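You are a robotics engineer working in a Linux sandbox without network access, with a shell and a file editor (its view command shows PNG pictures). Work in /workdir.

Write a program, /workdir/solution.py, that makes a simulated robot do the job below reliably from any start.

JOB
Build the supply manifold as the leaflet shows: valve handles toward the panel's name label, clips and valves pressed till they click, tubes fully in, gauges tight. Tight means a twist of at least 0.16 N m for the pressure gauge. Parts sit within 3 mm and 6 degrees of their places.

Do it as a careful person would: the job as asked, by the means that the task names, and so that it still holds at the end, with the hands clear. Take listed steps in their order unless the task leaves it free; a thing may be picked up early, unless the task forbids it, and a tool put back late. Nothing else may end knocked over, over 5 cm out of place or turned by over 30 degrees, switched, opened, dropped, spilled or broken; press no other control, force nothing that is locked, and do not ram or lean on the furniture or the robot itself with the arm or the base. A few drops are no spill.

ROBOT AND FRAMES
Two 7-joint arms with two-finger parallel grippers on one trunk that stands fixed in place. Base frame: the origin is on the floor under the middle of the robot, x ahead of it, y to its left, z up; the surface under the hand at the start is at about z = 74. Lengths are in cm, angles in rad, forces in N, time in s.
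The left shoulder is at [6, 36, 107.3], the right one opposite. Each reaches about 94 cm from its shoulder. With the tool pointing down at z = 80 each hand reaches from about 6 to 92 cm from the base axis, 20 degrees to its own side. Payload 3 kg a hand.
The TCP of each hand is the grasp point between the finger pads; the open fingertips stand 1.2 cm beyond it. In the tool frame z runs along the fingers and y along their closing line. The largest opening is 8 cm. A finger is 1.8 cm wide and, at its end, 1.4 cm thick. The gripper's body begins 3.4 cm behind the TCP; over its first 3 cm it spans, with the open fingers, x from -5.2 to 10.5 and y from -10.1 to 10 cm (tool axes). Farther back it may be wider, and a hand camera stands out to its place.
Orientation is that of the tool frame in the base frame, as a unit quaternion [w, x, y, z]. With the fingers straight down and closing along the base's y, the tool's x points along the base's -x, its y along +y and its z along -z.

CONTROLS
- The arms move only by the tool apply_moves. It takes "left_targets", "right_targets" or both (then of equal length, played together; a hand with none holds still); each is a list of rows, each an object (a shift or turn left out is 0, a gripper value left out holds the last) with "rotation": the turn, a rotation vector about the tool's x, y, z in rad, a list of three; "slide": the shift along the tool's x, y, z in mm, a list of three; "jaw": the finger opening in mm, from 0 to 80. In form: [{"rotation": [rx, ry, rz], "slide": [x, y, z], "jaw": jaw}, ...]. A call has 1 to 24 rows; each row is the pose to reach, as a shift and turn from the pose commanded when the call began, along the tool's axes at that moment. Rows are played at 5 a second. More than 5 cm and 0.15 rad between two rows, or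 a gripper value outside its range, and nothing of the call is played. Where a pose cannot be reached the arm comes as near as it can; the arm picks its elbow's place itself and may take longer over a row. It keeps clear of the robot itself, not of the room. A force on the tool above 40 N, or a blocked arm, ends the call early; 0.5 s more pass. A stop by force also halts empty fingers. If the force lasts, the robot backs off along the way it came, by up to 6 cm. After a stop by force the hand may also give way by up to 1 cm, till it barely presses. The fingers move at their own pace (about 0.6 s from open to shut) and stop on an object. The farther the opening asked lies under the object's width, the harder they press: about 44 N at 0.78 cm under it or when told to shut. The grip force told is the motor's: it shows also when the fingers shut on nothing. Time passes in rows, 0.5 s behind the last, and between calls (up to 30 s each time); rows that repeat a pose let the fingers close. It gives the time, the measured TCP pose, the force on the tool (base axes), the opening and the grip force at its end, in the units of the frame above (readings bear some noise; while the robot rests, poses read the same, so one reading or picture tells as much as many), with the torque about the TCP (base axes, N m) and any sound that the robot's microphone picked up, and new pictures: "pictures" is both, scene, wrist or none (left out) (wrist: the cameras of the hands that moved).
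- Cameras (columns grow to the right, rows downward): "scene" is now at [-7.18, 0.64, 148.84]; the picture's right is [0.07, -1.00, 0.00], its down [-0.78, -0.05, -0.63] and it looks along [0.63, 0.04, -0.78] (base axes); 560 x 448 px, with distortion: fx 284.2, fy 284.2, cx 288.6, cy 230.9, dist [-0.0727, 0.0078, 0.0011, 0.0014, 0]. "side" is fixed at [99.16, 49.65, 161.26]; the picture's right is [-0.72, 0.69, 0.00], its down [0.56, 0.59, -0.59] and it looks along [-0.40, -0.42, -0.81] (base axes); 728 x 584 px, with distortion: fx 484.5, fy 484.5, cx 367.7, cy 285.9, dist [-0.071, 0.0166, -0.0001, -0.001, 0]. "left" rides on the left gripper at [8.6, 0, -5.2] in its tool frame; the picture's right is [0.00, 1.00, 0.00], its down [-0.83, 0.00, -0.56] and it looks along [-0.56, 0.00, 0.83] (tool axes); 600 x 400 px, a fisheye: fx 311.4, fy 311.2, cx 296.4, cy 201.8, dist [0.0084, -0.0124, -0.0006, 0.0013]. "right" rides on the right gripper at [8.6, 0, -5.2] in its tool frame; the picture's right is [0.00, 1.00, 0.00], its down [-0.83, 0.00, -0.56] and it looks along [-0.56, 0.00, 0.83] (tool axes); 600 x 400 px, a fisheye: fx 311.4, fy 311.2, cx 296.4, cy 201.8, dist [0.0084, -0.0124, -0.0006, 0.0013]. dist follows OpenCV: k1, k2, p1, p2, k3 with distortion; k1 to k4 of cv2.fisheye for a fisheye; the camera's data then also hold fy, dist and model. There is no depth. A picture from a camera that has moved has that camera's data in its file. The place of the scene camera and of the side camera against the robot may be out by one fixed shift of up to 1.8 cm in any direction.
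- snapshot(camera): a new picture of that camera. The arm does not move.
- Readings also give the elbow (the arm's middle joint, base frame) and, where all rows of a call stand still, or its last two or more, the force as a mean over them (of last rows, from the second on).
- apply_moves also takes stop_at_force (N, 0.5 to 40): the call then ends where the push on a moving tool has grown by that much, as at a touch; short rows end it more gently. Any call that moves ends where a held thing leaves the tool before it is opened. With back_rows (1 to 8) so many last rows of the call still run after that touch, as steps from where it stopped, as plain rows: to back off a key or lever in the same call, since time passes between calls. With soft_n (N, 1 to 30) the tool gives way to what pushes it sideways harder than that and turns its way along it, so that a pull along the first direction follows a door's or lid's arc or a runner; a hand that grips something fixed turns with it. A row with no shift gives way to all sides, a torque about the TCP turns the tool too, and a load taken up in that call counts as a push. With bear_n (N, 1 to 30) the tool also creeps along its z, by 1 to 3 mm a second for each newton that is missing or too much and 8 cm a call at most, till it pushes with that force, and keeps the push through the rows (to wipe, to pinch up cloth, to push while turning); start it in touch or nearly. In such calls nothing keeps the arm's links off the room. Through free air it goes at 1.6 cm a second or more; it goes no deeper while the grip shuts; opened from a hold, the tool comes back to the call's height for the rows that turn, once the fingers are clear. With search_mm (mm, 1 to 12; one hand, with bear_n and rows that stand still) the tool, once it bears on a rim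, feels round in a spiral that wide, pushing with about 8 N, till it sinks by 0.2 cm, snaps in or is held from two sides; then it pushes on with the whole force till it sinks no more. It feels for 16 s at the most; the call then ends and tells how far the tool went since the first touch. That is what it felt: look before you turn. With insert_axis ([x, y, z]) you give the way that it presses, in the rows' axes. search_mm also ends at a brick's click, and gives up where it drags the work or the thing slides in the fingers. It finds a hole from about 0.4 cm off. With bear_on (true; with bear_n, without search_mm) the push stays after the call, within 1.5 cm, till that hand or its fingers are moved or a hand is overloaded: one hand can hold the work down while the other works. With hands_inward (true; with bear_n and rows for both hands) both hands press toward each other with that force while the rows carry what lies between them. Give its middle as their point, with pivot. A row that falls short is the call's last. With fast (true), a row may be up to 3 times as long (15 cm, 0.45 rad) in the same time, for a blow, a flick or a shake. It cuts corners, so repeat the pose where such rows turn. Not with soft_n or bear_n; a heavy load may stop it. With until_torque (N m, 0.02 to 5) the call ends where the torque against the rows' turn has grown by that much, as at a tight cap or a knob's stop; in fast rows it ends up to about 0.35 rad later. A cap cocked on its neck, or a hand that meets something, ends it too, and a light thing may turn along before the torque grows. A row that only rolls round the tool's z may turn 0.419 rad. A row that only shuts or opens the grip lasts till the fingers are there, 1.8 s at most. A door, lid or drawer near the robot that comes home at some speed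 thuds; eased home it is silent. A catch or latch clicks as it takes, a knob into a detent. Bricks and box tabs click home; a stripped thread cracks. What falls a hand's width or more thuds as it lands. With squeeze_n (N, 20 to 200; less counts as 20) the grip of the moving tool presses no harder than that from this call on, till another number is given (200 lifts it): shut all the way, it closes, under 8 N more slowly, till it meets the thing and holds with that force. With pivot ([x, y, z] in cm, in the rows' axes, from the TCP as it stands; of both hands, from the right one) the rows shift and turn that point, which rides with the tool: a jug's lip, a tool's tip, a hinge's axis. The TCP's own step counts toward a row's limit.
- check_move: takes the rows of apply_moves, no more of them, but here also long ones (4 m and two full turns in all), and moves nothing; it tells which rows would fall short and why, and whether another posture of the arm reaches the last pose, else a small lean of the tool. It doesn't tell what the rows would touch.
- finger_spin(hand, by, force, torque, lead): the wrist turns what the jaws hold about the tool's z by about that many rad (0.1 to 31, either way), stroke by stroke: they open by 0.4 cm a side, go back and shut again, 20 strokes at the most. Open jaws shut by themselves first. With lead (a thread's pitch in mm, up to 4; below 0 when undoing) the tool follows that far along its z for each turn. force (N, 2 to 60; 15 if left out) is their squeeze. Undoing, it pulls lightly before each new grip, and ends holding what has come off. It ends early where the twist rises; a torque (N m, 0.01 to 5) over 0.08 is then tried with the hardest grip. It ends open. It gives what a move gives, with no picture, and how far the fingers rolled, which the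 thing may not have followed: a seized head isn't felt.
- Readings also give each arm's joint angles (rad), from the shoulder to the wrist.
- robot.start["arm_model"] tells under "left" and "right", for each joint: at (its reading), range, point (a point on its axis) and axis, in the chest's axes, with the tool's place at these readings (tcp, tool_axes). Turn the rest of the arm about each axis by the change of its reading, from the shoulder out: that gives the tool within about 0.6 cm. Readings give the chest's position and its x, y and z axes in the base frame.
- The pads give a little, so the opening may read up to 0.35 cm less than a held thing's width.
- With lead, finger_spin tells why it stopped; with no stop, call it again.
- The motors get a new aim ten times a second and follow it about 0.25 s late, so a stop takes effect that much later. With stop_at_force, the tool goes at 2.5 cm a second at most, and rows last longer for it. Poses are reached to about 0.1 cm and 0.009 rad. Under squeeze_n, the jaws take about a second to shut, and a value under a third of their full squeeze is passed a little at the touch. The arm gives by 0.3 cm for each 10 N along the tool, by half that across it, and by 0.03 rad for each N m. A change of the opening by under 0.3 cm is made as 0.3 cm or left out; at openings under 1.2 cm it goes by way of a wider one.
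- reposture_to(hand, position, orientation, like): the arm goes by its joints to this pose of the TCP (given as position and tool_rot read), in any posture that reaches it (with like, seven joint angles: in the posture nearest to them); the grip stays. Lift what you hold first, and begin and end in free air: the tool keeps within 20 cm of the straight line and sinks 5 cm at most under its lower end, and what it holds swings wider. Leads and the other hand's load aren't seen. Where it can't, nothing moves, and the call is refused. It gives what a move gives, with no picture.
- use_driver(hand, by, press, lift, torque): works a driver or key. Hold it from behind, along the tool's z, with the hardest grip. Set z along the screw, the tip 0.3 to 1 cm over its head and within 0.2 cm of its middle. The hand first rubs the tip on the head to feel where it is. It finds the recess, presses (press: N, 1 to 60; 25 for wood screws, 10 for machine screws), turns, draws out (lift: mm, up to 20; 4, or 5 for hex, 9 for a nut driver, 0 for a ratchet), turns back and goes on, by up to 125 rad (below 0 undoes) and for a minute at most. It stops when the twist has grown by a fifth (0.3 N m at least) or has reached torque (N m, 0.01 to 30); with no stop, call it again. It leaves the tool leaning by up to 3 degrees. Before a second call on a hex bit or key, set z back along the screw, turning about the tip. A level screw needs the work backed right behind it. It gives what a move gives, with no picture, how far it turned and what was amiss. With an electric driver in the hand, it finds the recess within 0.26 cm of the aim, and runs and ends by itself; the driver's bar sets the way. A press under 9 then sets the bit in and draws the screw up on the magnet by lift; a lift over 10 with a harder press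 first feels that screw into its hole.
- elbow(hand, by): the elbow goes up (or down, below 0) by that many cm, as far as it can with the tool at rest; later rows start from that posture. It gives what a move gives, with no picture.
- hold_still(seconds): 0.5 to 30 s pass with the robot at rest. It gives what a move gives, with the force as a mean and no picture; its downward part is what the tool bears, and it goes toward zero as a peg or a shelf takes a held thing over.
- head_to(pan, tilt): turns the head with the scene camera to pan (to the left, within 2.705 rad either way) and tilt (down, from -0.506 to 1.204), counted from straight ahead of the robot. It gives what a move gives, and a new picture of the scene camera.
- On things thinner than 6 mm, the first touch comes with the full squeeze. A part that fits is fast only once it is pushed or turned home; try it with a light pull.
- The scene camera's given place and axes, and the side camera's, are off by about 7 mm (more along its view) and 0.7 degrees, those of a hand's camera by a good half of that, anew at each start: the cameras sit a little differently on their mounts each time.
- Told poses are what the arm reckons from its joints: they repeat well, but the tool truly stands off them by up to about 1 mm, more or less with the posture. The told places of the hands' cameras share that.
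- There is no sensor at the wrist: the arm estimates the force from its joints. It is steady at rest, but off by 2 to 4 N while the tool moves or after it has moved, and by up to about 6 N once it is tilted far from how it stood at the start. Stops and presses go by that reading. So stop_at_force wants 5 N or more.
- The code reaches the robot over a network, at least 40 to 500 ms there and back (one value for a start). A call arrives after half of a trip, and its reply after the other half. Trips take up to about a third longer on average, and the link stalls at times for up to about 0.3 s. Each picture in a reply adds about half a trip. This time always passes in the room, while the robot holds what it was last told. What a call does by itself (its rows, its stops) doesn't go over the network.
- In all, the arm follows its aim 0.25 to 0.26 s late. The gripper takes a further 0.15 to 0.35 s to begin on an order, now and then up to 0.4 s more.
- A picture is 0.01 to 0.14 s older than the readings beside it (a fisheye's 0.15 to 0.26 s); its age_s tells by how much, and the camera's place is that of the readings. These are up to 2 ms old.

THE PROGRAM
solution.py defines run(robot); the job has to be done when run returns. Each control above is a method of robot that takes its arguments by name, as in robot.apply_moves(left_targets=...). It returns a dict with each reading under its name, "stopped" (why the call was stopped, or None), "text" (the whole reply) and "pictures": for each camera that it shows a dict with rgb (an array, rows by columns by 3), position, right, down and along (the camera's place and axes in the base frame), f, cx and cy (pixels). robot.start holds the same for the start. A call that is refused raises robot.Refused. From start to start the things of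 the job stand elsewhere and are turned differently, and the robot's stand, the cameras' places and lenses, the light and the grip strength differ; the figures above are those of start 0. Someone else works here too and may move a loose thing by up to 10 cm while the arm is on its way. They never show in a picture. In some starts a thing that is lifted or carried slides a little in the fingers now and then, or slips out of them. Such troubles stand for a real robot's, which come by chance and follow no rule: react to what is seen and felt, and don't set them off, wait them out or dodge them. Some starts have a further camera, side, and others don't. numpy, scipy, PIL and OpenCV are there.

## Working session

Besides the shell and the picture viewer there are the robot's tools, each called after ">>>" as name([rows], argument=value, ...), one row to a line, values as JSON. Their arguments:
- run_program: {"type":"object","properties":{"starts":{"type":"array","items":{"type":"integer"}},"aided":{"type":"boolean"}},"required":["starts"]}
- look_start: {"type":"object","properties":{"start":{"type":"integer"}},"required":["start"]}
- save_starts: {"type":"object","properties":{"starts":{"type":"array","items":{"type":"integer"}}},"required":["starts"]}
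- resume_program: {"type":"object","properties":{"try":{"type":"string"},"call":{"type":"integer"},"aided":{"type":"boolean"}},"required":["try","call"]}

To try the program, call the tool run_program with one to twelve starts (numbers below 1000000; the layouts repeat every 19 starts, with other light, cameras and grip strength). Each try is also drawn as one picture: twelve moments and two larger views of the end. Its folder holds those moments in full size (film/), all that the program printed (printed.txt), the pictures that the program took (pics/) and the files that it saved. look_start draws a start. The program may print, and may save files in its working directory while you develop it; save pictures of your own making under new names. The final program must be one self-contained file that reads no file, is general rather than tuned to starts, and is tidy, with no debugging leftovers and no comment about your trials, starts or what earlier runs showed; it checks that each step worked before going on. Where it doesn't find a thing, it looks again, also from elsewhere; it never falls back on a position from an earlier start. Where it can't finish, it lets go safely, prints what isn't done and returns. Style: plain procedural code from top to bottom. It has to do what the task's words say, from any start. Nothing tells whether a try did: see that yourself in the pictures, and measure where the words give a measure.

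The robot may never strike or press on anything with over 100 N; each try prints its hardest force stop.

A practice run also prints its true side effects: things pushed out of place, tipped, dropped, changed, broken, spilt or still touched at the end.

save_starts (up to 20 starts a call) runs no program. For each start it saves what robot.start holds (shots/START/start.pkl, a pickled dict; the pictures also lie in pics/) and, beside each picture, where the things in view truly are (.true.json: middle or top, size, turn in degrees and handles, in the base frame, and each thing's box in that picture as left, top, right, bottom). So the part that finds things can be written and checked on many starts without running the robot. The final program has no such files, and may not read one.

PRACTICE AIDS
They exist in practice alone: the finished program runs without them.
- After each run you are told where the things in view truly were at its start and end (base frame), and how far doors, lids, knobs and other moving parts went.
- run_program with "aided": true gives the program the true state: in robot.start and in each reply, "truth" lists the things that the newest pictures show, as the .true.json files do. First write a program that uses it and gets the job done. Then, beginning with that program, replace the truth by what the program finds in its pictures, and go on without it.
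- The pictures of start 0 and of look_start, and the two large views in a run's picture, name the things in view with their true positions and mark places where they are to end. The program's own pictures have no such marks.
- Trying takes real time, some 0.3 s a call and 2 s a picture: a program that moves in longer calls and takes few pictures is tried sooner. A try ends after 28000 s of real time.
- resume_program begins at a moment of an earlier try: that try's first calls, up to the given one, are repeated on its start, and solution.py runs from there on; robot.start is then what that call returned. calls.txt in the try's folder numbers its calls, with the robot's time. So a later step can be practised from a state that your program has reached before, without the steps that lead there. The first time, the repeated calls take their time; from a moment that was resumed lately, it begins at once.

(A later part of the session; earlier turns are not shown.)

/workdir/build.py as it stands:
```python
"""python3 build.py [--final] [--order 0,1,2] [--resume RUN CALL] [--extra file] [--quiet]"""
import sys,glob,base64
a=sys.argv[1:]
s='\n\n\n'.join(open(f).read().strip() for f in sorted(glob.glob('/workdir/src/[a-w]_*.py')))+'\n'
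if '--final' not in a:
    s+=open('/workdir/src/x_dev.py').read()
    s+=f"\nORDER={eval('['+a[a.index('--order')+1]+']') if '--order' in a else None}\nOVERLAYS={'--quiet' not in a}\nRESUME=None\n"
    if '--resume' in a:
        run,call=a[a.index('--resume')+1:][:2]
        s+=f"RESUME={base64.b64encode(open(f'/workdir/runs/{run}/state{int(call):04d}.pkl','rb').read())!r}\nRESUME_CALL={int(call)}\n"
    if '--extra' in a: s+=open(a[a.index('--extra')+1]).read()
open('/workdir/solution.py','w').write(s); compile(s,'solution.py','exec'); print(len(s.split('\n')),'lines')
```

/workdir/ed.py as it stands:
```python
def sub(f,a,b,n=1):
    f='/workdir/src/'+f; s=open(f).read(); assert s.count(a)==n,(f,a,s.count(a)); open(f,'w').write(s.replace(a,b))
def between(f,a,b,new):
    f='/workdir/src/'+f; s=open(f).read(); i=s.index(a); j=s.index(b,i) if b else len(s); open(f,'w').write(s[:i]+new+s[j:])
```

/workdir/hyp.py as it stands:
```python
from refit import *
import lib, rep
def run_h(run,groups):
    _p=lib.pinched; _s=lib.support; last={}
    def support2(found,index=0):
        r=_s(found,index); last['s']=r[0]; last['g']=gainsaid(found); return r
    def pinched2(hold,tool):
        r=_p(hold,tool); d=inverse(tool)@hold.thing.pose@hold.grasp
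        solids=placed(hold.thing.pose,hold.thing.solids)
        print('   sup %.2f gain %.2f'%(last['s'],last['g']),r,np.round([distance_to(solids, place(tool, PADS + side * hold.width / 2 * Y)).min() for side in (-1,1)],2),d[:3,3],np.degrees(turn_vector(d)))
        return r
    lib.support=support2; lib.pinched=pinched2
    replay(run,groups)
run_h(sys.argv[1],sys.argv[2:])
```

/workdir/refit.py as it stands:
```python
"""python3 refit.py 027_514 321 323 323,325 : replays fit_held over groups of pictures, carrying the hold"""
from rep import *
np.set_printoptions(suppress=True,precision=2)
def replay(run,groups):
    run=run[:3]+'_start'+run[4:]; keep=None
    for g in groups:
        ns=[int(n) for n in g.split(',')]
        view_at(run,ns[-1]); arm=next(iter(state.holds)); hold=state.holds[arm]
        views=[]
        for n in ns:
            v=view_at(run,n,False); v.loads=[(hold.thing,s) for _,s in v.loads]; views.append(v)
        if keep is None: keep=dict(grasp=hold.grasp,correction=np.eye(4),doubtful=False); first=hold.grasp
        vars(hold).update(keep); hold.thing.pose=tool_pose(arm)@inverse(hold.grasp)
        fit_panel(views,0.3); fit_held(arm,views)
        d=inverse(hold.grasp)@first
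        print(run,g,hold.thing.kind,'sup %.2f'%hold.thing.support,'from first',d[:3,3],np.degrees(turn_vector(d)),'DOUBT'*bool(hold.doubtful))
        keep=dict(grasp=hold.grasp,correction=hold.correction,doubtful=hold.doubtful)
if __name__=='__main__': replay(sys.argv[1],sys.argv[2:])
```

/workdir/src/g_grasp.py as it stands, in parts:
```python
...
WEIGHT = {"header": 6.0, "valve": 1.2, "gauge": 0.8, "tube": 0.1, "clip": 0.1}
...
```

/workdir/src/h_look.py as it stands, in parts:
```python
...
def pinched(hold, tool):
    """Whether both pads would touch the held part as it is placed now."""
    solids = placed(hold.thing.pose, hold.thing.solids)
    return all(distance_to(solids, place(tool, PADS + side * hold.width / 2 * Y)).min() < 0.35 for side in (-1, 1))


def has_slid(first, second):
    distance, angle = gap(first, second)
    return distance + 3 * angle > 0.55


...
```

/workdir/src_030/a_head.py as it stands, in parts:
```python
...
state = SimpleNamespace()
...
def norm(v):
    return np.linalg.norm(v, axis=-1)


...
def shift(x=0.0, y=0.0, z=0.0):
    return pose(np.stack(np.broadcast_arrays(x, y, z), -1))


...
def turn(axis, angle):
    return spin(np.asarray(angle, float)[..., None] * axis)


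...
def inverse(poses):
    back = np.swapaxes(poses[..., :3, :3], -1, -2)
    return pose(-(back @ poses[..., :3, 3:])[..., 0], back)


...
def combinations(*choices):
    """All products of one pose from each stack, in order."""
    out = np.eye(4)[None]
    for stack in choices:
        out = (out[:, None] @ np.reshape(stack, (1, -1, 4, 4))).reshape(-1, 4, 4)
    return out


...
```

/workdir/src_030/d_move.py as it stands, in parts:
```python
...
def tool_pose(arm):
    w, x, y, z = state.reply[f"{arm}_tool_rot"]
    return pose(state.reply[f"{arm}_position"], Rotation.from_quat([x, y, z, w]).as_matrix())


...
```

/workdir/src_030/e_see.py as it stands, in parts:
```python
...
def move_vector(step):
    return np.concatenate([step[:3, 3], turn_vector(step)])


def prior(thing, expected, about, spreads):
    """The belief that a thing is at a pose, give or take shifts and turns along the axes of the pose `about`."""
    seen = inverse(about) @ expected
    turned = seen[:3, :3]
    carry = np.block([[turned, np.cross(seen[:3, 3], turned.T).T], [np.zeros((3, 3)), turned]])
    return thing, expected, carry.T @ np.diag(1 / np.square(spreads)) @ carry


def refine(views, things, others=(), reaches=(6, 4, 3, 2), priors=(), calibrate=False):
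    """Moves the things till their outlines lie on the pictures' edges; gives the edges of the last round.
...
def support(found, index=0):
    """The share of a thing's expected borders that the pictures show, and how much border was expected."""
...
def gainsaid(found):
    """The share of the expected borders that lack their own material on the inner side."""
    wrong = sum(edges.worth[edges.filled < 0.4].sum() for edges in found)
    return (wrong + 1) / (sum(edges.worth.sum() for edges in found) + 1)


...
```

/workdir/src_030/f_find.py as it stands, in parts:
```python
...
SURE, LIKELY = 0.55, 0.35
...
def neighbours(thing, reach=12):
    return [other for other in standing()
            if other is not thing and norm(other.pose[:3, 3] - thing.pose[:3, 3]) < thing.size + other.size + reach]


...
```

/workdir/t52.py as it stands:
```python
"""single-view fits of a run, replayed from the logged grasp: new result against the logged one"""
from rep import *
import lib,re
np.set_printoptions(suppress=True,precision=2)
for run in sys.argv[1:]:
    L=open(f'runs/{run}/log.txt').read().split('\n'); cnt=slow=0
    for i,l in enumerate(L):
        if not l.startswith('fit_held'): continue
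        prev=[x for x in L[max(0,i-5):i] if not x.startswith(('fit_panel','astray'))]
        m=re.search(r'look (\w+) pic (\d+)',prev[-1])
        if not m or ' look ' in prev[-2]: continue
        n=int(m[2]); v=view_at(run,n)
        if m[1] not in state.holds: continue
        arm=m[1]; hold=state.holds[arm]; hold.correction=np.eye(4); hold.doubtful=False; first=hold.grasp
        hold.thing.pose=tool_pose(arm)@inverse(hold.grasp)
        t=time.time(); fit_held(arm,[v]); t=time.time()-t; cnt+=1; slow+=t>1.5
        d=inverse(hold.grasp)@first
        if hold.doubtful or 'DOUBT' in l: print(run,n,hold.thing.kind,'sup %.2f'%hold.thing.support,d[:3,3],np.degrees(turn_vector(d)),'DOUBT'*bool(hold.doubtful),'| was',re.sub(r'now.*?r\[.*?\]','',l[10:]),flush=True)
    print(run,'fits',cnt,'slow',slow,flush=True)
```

```bash
cd /workdir && export OMP_NUM_THREADS=1 OPENBLAS_NUM_THREADS=1 && for a in "608 927" "608 935" "610 423" "610 659" "614 784" "618 858" "619 418" "619 422"; do set -- $a; python3 hyp.py 030_$1 $2 | (head -5; tail -2); done
```

```text
   sup 0.70 gain 0.16 True [ 0.   -0.01] [ 0.04  0.02 -0.04] [-0.03 -0.23  0.01]
   sup 0.70 gain 0.19 True [ 0.02 -0.  ] [ 0.15  0.03 -0.08] [ 0.09 -1.02  0.04]
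   sup 0.80 gain 0.02 True [0.03 0.  ] [0.17 0.03 0.63] [ 0.13 -1.19  0.  ]
   sup 0.71 gain 0.17 True [0.03 0.  ] [ 0.17  0.03 -0.1 ] [ 0.1  -1.11  0.06]
   sup 0.81 gain 0.02 True [ 0.02 -0.01] [0.1  0.03 0.67] [ 0.03 -0.61  0.03]
   sup 0.70 gain 0.17 True [ 0.02 -0.02] [ 0.02  0.01 -0.02] [-0.05  0.64  0.01]
   sup 0.67 gain 0.20 True [ 0.02 -0.03] [-0.02  0.01 -0.01] [-0.01  1.96  0.03]
   sup 0.66 gain 0.26 True [ 0.01 -0.01] [-0.16  0.    0.05] [-0.21  4.8   0.03]
   sup 0.64 gain 0.26 True [ 0.01 -0.01] [-0.04 -0.   -0.  ] [-0.37  1.83 -0.02]
   sup 0.76 gain 0.07 True [ 0.03 -0.04] [-0.03  0.02  0.86] [0.27 1.73 0.05]
   sup 0.64 gain 0.28 True [0.01 0.  ] [0.22 0.01 0.04] [ 0.41 -2.37  0.27]
   sup 0.64 gain 0.28 True [ 0.02 -0.  ] [0.24 0.02 0.04] [ 0.42 -2.43  0.34]
   sup 0.65 gain 0.28 True [ 0.02 -0.  ] [0.24 0.02 0.04] [ 0.46 -2.42  0.27]
   sup 0.87 gain 0.08 True [ 0.03 -0.01] [0.2  0.02 0.24] [ -0.26 -27.24  -0.1 ]
030_start610 423 valve sup 0.75 from first [0.2  0.02 0.24] [ -0.26 -27.24  -0.1 ] DOUBT
   sup 0.66 gain 0.09 True [-0.02  0.  ] [-0.07  0.01  0.11] [ 2.14 -3.91  2.57]
030_start610 659 valve sup 0.66 from first [-0.07  0.01  0.11] [ 2.14 -3.91  2.57] 
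   sup 0.65 gain 0.20 True [ 0.02 -0.04] [ 0.05 -0.   -0.  ] [ 0.76  0.3  -0.  ]
   sup 0.72 gain 0.20 True [ 0.01 -0.05] [ 0.01  0.01 -0.  ] [ 1.51  5.64 -0.01]
   sup 0.40 gain 0.54 True [ 0.05 -0.03] [ 0.18 -0.   -0.03] [ 1.35  7.44 -0.27]
   sup 0.77 gain 0.10 True [ 0.06 -0.03] [-0.16  0.01 -0.05] [ 0.29 -9.57  0.  ]
030_start614 784 tube sup 0.65 from first [-0.16  0.01 -0.05] [ 0.29 -9.57  0.  ] DOUBT
   sup 0.69 gain 0.17 True [ 0.05 -0.03] [ 0.11  0.03 -0.02] [-0.19 -0.37  0.01]
   sup 0.82 gain 0.02 True [0.08 0.01] [0.3  0.02 0.44] [-0.66 -5.51  0.02]
030_start618 858 tube sup 0.70 from first [0.3  0.02 0.44] [-0.66 -5.51  0.02] DOUBT
   sup 0.58 gain 0.28 True [ 0.1  -0.09] [ 0.08  0.08 -0.01] [-0.98 -0.13 -0.36]
   sup 0.56 gain 0.29 True [ 0.11 -0.12] [ 0.1   0.09 -0.03] [-1.73 -0.09 -0.4 ]
   sup 0.55 gain 0.30 True [ 0.12 -0.12] [ 0.1   0.09 -0.02] [-1.87 -0.1  -0.23]
   sup 0.75 gain 0.16 True [ 0.12 -0.11] [-0.03  0.08  0.2 ] [ -1.34 -16.32  -0.48]
030_start619 418 valve sup 0.63 from first [-0.03  0.08  0.2 ] [ -1.34 -16.32  -0.48] DOUBT
   sup 0.61 gain 0.22 True [ 0.1 -0.1] [-0.02  0.01 -0.02] [0.06 0.75 0.07]
   sup 0.61 gain 0.22 True [ 0.11 -0.1 ] [-0.01  0.02 -0.04] [0.2  0.93 0.26]
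   sup 0.77 gain 0.07 True [ 0.1 -0.1] [ 0.09  0.03 -0.14] [2.69 5.46 1.33]
030_start619 422 valve sup 0.65 from first [ 0.09  0.03 -0.14] [2.69 5.46 1.33] DOUBT
```

```bash
cd /workdir && grep -n -A60 'look left pic 423\|look right pic 423' runs/030_start610/log.txt | grep -v '  #.*apply' | cut -c1-220 | head -24; echo; grep -n -B25 'look left pic 423\|look right pic 423' runs/030_start610/log.txt | grep -v '  #.*apply' | cut -c1-220; echo;  grep -n -B25 -A40 'look left pic 418\|look right pic 418' runs/030_start619/log.txt | grep -v '  #.*apply' | cut -c1-220
```

```text
683:  #422 look right pic 423
684-fit_held: valve sup 0.64 moved in tool [0.22 0.01 0.04] r[ 0.4 -2.4  0.3] now [ 60.63 -12.05  95.1 ] r[61.4 -4.8 55.6] T[err [ 0.16  0.02 -0.05] dyaw 5 tilt 59/60 z 94.5]
685-  #423 1011.9 repos l  {'position': [60.25, -6.0, 99.97], 'orientation': [0.24, 0.95, 0.18, -0.09], 'like': [0.15, 0.45, 0.48, 1.79, 0.41, 0.78, -2.46]} -> p=[60.3, -5.97, 99.99] F=[-0.3, 0.6, -1.7] M=[-0.23, -0.18, 
686-  #424 1013.5 repos l  {'position': [60.89, -6.16, 103.98], 'orientation': [0.28, 0.94, 0.18, -0.08], 'like': [0.56, 0.35, 0.0, 1.77, 0.7, 0.85, -2.63]} -> p=[60.93, -6.19, 103.96] F=[-0.9, 0.9, -1.7] M=[-0.23, -0.2,
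689-hand_over: DONE
692-  #429 look right pic 430
693-fit_panel: sup 0.83/191 moved [-0.02  0.02  0.02] r[-0.   0.  -0.1]
694-astray: h0.68/57 | [0.02 0.06 0.01] r[-0.1  1.9  0.1]
695-fit_held: valve sup 0.81 moved in tool [-0.17  0.04  0.06] r[0.3 0.7 0.3] now [60.96  1.95 88.03] r[  0.4  -0.8 -87.5] T[err [-0.05  0.06 -0.05] dyaw 7 tilt 1/1 z 88.0]
697-  #431 look right pic 432
698-fit_panel: sup 0.79/170 moved [ 0.03 -0.02 -0.01] r[ 0.  0. -0.]
699-astray: h0.61/51 | [-0.05 -0.   -0.01] r[-0.   0.5  0.3]
700-fit_held: valve sup 0.87 moved in tool [ 0.03 -0.01 -0.02] r[0.  1.5 0. ] now [61.36  1.9  85.64] r[  0.1  -1.7 -87.1] T[err [ 0.17  0.07 -0.05] dyaw 6 tilt 2/0 z 85.5]
702-  #433 look right pic 434
703-fit_panel: sup 0.81/168 moved [-0.03  0.02  0.  ] r[ 0. -0. -0.]
704-astray: h0.60/54 | [-0. -0.  0.] r[ 0.  -0.1  0. ]
705-fit_held: valve sup 0.82 moved in tool [-0.04 -0.01  0.01] r[-0.3 -0.8 -0.2] now [61.1   1.98 85.61] r[ -0.5   0.9 -87. ] T[err [ 0.02  0.07 -0.01] dyaw 6 tilt 1/1 z 85.6]
707-  #435 look right pic 436
708-fit_panel: sup 0.80/169 moved [ 0.03 -0.02  0.01] r[-0.  0.  0.]
709-astray: h0.54/53 | [0.01 0.   0.  ] r[ 0.  -0.3 -0.3]
710-fit_held: valve sup 0.90 moved in tool [ 0.03  0.02 -0.01] r[0.2 0.1 0.1] now [61.21  1.96 85.69] r[ -0.    0.3 -87. ] T[err [ 0.08  0.07 -0.06] dyaw 6 tilt 0/1 z 85.6]
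711-line_up: DONE
721-  #445 look right pic 446
722-fit_held: valve sup 0.85 moved in tool [ 0.04 -0.02 -0.06] r[-1.6  0.5 -1. ] now [61.15  1.91 83.35] r[ -2.1  -0.3 -87. ] T[err [ 0.07  0.15 -0.02] dyaw 7 tilt 2/2 z 83.3]

658-astray: t0.84/44 t0.85/51 t0.89/37 v0.78/93 | [-0.02 -0.01  0.02] r[20.7 -1.1 -0. ]
660-  #405 look left pic 406
661-astray: t0.87/48 t0.67/76 t0.85/7 v0.88/152 | [0.04 0.02 0.02] r[-19.7   1.4   0.2]
667-  #411 look left pic 412
668-fit_held: valve sup 0.76 moved in tool [-0.11  0.08  0.05] r[-0.9  0.9  0.3] now [58.83 19.27 80.19] r[115.9  16.9 115.1] T[err [-0.11  0.07 -0.02] dyaw -1 tilt 90/90 z 80.0]
669-leave_edge: 28 from edge, went [0. 0. 0.]
670-pick: DONE
671-handover left [ 60.43 -12.13  95.05] r[61.4 -2.2 50.5] take [-0.13 -0.08  3.06] r[-161.1  -43.2  -43.2] 2.599042266535692 1.2696204
675-  #415 look left pic 416
676-  #416 look right pic 417
677-fit_held: valve sup 0.73 moved in tool [ 0.12 -0.05 -0.01] r[1.4 5.2 0.6] now [ 60.58 -12.04  95.  ] r[62.9 -6.1 54.3] T[err [ 0.11  0.08 -0.03] dyaw 3 tilt 61/60 z 94.5]
683:  #422 look right pic 423

641-  #399 look right pic 400
642-astray: t0.96/50 t0.84/5 t0.93/30 v0.70/154 | [-0.03 -0.    0.06] r[ 1.5  0.4 -0.3]
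647-  #404 look right pic 405
648-fit_held: valve sup 0.73 moved in tool [ 0.11 -0.03 -0.02] r[-1.  -3.2 -0.4] now [49.65 18.45 80.09] r[ 52.1 -77.  -20.6] T[err [-0.13 -0.07  0.09] dyaw 1 tilt 92/92 z 79.7]
650-leave_edge: 23 from edge, went [ 8.4  1.1 -0. ]
651-pick: DONE
652-handover right [57.89  8.22 93.71] r[ -28.6  -57.5 -128.9] take [-0.11 -0.11  3.06] r[-151.2  -62.6  -40.5] 2.598922581937206 1.324755
654-  #407 1040.2 repos r  {'position': [58.01, 7.8, 94.2], 'orientation': [-0.02, 0.04, 0.94, 0.33], 'like': [0.63, 0.44, 0.0, 1.91, 1.04, 0.63, -0.1]} -> p=[58.02, 7.84, 94.15] F=[1.9, 1.6, -3.5] M=[0.09, -0.09, 0.03] 
657-  #410 look right pic 411
658-  #411 look left pic 412
659-fit_held: valve sup 0.73 moved in tool [-0.08  0.04  0.01] r[-0.7  9.3 -1.4] now [57.93  8.27 93.69] r[ -30.5  -52.9 -120.3] T[err [-0.02 -0.01  0.1 ] dyaw 5 tilt 49/51 z 93.5]
665:  #417 look left pic 418
666-fit_held: valve sup 0.58 moved in tool [ 0.08  0.08 -0.01] r[-1.  -0.1 -0.4] now [57.78  8.23 93.8 ] r[ -31.9  -52.7 -121.2] T[err [ 0.1   0.14 -0.05] dyaw 4 tilt 50/51 z 93.4]
668-hand_over: DONE
671-  #421 look left pic 422
672-fit_panel: sup 0.83/179 moved [-0.12 -0.17 -0.01] r[-0. -0.  0.]
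673-astray: h0.83/56 | [0.09 0.   0.01] r[-1.7  0.5  0.1]
674-fit_held: valve sup 0.62 moved in tool [-0.04 -0.03 -0.01] r[0.2 0.8 0. ] now [49.71  7.93 88.05] r[  0.4  -0.5 -13.3] T[err [-0.01  0.06 -0.17] dyaw 3 tilt 1/1 z 87.9]
676-  #423 look left pic 424
677-fit_panel: sup 0.83/173 moved [-0.01  0.01  0.02] r[ 0. -0. -0.]
678-astray: h0.82/56 | [-0.   -0.01  0.  ] r[ 0.3 -0.1 -0.2]
679-fit_held: valve sup 0.83 moved in tool [-0.07 -0.01  0.04] r[ 0.  -0.4 -0. ] now [49.73  7.94 85.57] r[ -0.3   0.2 -13.7] T[err [-0.09  0.01 -0.14] dyaw 3 tilt 0/1 z 85.5]
680-line_up: DONE
687-  #430 look left pic 431
688-fit_held: valve sup 0.79 moved in tool [ 0.05  0.   -0.02] r[ 0.7 -0.9  0.4] now [49.64  7.87 83.41] r[ -0.3   1.  -13.5] T[err [-0.03  0.13 -0.15] dyaw 3 tilt 1/1 z 83.3]
691-  #433 look left pic 434
692-fit_panel: sup 0.86/244 moved [-0.01 -0.02 -0.  ] r[-0. -0.  0.]
693-sits_on_seat: True sup 0.84/56 off [-0.12 -0.15 -0.14] r[ 0.2  1.5 -2.1] T[err [-0.12 -0.2  -0.11] dyaw 1 tilt 2/1 z 83.3] panel T[err [-0.11 -0.08  0.03] dyaw 0 tilt 0/0 z 77.4]
694-  #434 look left pic 435
696-  #436 look left pic 437
698-  #438 look left pic 439
699-handle_angle: -2.9  T[err [ 0.06 -0.09  0.03] dyaw 3 tilt 0/1 z 83.3]
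```

```bash
cd /workdir && export OMP_NUM_THREADS=1 OPENBLAS_NUM_THREADS=1 && cat > e36.py <<'EOF'
from ed import *
between('h_look.py','def fit_held(arm, views):','    thing.support, thing.pose = max(tried','''def fit_in_fingers(arm, views, start, spreads, reaches):
    """Fits the held part from a starting pose; gives how much of the views speaks for the fit, and how much against."""
    hold, tool = state.holds[arm], tool_pose(arm)
    thing, hold.thing.pose = hold.thing, start
    found = refine(views, [thing], neighbours(thing, 25), reaches, [prior(thing, start, tool, spreads)])
    return support(found)[0] * pinched(hold, tool), gainsaid(found)


def fit_held(arm, views):
    """Measures how a part sits in the fingers; a slide is believed only where it fits the views clearly better.

    One camera always has the same sight of the part, so later fits do not build on what it alone has shown.
    """
    hold, tool = state.holds[arm], tool_pose(arm)
    thing, last, expected = hold.thing, hold.thing.pose, tool @ hold.correction @ inverse(hold.grasp)
    slides = combinations(shift(x=np.array([0, 0.6, -0.6])), shift(z=np.array([0, 0.6, -0.6, 1.4])),
                          turn(Y, np.array([0, 0.3, -0.3])))
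    slides = sorted(slides, key=lambda slide: norm(move_vector(slide) * [1, 1, 1, 2, 2, 2]))
    starts = [last] * int(has_slid(expected, last)) + [tool @ slide @ inverse(tool) @ expected for slide in slides]
    firm = [0.12, 0.04, 0.06, 0.02, 0.025 + 0.005 * WEIGHT[thing.kind], 0.02]
    share, against = fit_in_fingers(arm, views, expected, firm, (12, 9, 7, 5, 4, 4))
    tried = [(0.25, last), (share, thing.pose)]
    if against < 0.11:
        # Nothing speaks of a slide, even if the part's borders do not show against what is behind it.
        tried.append((0.45, expected if has_slid(expected, last) else last))
    elif share < 0.68:
        for start in starts:
            slid = fit_in_fingers(arm, views, start, [0.3, 0.05, 0.3, 0.04, 0.15, 0.04], (16, 12, 9, 7, 5, 4, 4))[0]
            tried.append((slid - (0.26 if share > SURE else 0.12), thing.pose))
            if tried[-1][0] > max(SURE, share):
                break
''')
EOF
python3 e36.py && awk 'length>120' src/[a-w]_*.py
(python3 t52.py 030_start608 030_start609 030_start610 030_start611 030_start612 030_start613 > t52a.txt 2>&1 &
python3 t52.py 030_start614 030_start615 030_start616 030_start617 030_start618 030_start619 > t52b.txt 2>&1; wait); cat t52a.txt t52b.txt | cut -c1-230
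```

```text
030_start608 812 tube sup 0.66 [ 0.02 -0.01  1.85] [ 0.27  0.12 -0.04] DOUBT | was tube sup 0.61 moved in tool [ 0.04 -0.    0.06] r[ 0.2  1.1 -0. ]  T[err [-0.02  0.06 -1.82] dyaw 171 tilt 1/0 z 80.8]
030_start608 fits 111 slow 0
030_start609 fits 107 slow 3
030_start610 113 header sup 0.71 [-0.06  0.03  0.15] [-0.02  0.15 -0.02]  | was header sup 0.69 moved in tool [-0.04  0.01 -0.  ] r[ 0.1 -0.5  0.1]  DOUBT T[err [-0.01  0.   -0.14] dyaw -0 tilt 1/0 z 79.5]
030_start610 659 valve sup 0.65 [-0.06  0.01  0.1 ] [ 1.46 -4.25  3.08] DOUBT | was valve sup 0.69 moved in tool [ 0.03 -0.01  0.03] r[-1.1  0.6  1.9]  T[err [-0.01  0.04 -0.02] dyaw 3 tilt 0/1 z 85.7]
030_start610 fits 103 slow 1
030_start611 fits 106 slow 3
030_start612 fits 111 slow 5
030_start613 87 header sup 0.57 [0.1  0.03 0.13] [ 0.38  1.36 -0.38]  | was header sup 0.47 moved in tool [-0.72  0.03  0.15] r[ 4.1 12.1 -3.2]  DOUBT T[err [-0.62  0.08  0.17] dyaw 3 tilt 13/0 z 83.9]
030_start613 94 header sup 0.52 [0.03 0.03 0.1 ] [-0.11  0.54 -0.26]  | was header sup 0.52 moved in tool [-0.59  0.02  0.  ] r[-0.6 16.2 -3.5]  DOUBT T[err [-0.43  0.07  0.03] dyaw 4 tilt 16/1 z 83.9]
030_start613 615 valve sup 0.53 [0.01 0.05 0.01] [-0.28 -0.07  0.64]  | was valve sup 0.53 moved in tool [-0.28  0.07  0.3 ] r[-0.1 -2.9  0.4]  DOUBT T[err [-0.2   0.06  0.13] dyaw 3 tilt 77/78 z 79.6]
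030_start613 fits 101 slow 9
030_start614 fits 104 slow 0
030_start615 fits 114 slow 0
030_start616 685 valve sup 0.39 [-0.17 -0.04 -0.15] [ -0.47 -19.02  -0.38] DOUBT | was valve sup 0.42 moved in tool [-0.11 -0.05 -0.19] r[ -1.1 -20.9  -1.4]  DOUBT T?
030_start616 fits 86 slow 0
030_start617 fits 112 slow 0
030_start618 fits 108 slow 2
030_start619 fits 99 slow 4
```

```bash
cd /workdir && export OMP_NUM_THREADS=1 OPENBLAS_NUM_THREADS=1 && time (NOTOUR=1 timeout 500 python3 mock.py 8 2>&1 | tail -8 | cut -c1-200); python3 build.py --final && cp solution.py final_031.py && rm -rf src_031 && cp -r src src_031 && wc solution.py && python3 -m pyflakes solution.py 2>&1 | head; python3 -c "import ast;ast.parse(open('/workdir/solution.py').read())"; grep -n "open(\|truth\|DEV\|pickle" solution.py
```

```text
8 158s t983 rep31/10 wall3.4 ap3.1 room0.05 cL6/0 <c6:[14,4,0]> tL10/30>(52,37) <t9:[14,7,0]> <c14:[8,1,0]> tL10/0>(66,37) tL11/0>(52,-26) vR12/8>(52,-60) <v4:[14,0,0]> cL13/0>(56,10) cR9/30h1.7 vR6/1
     EXPO edge 24.4 leaflet 216 panel 811 length 1577 sum 138
2674 lines
  2673  16427 132424 solution.py
python3.13: No module named pyflakes
real	2m38.057s
user	2m34.169s
sys	0m3.723s
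```

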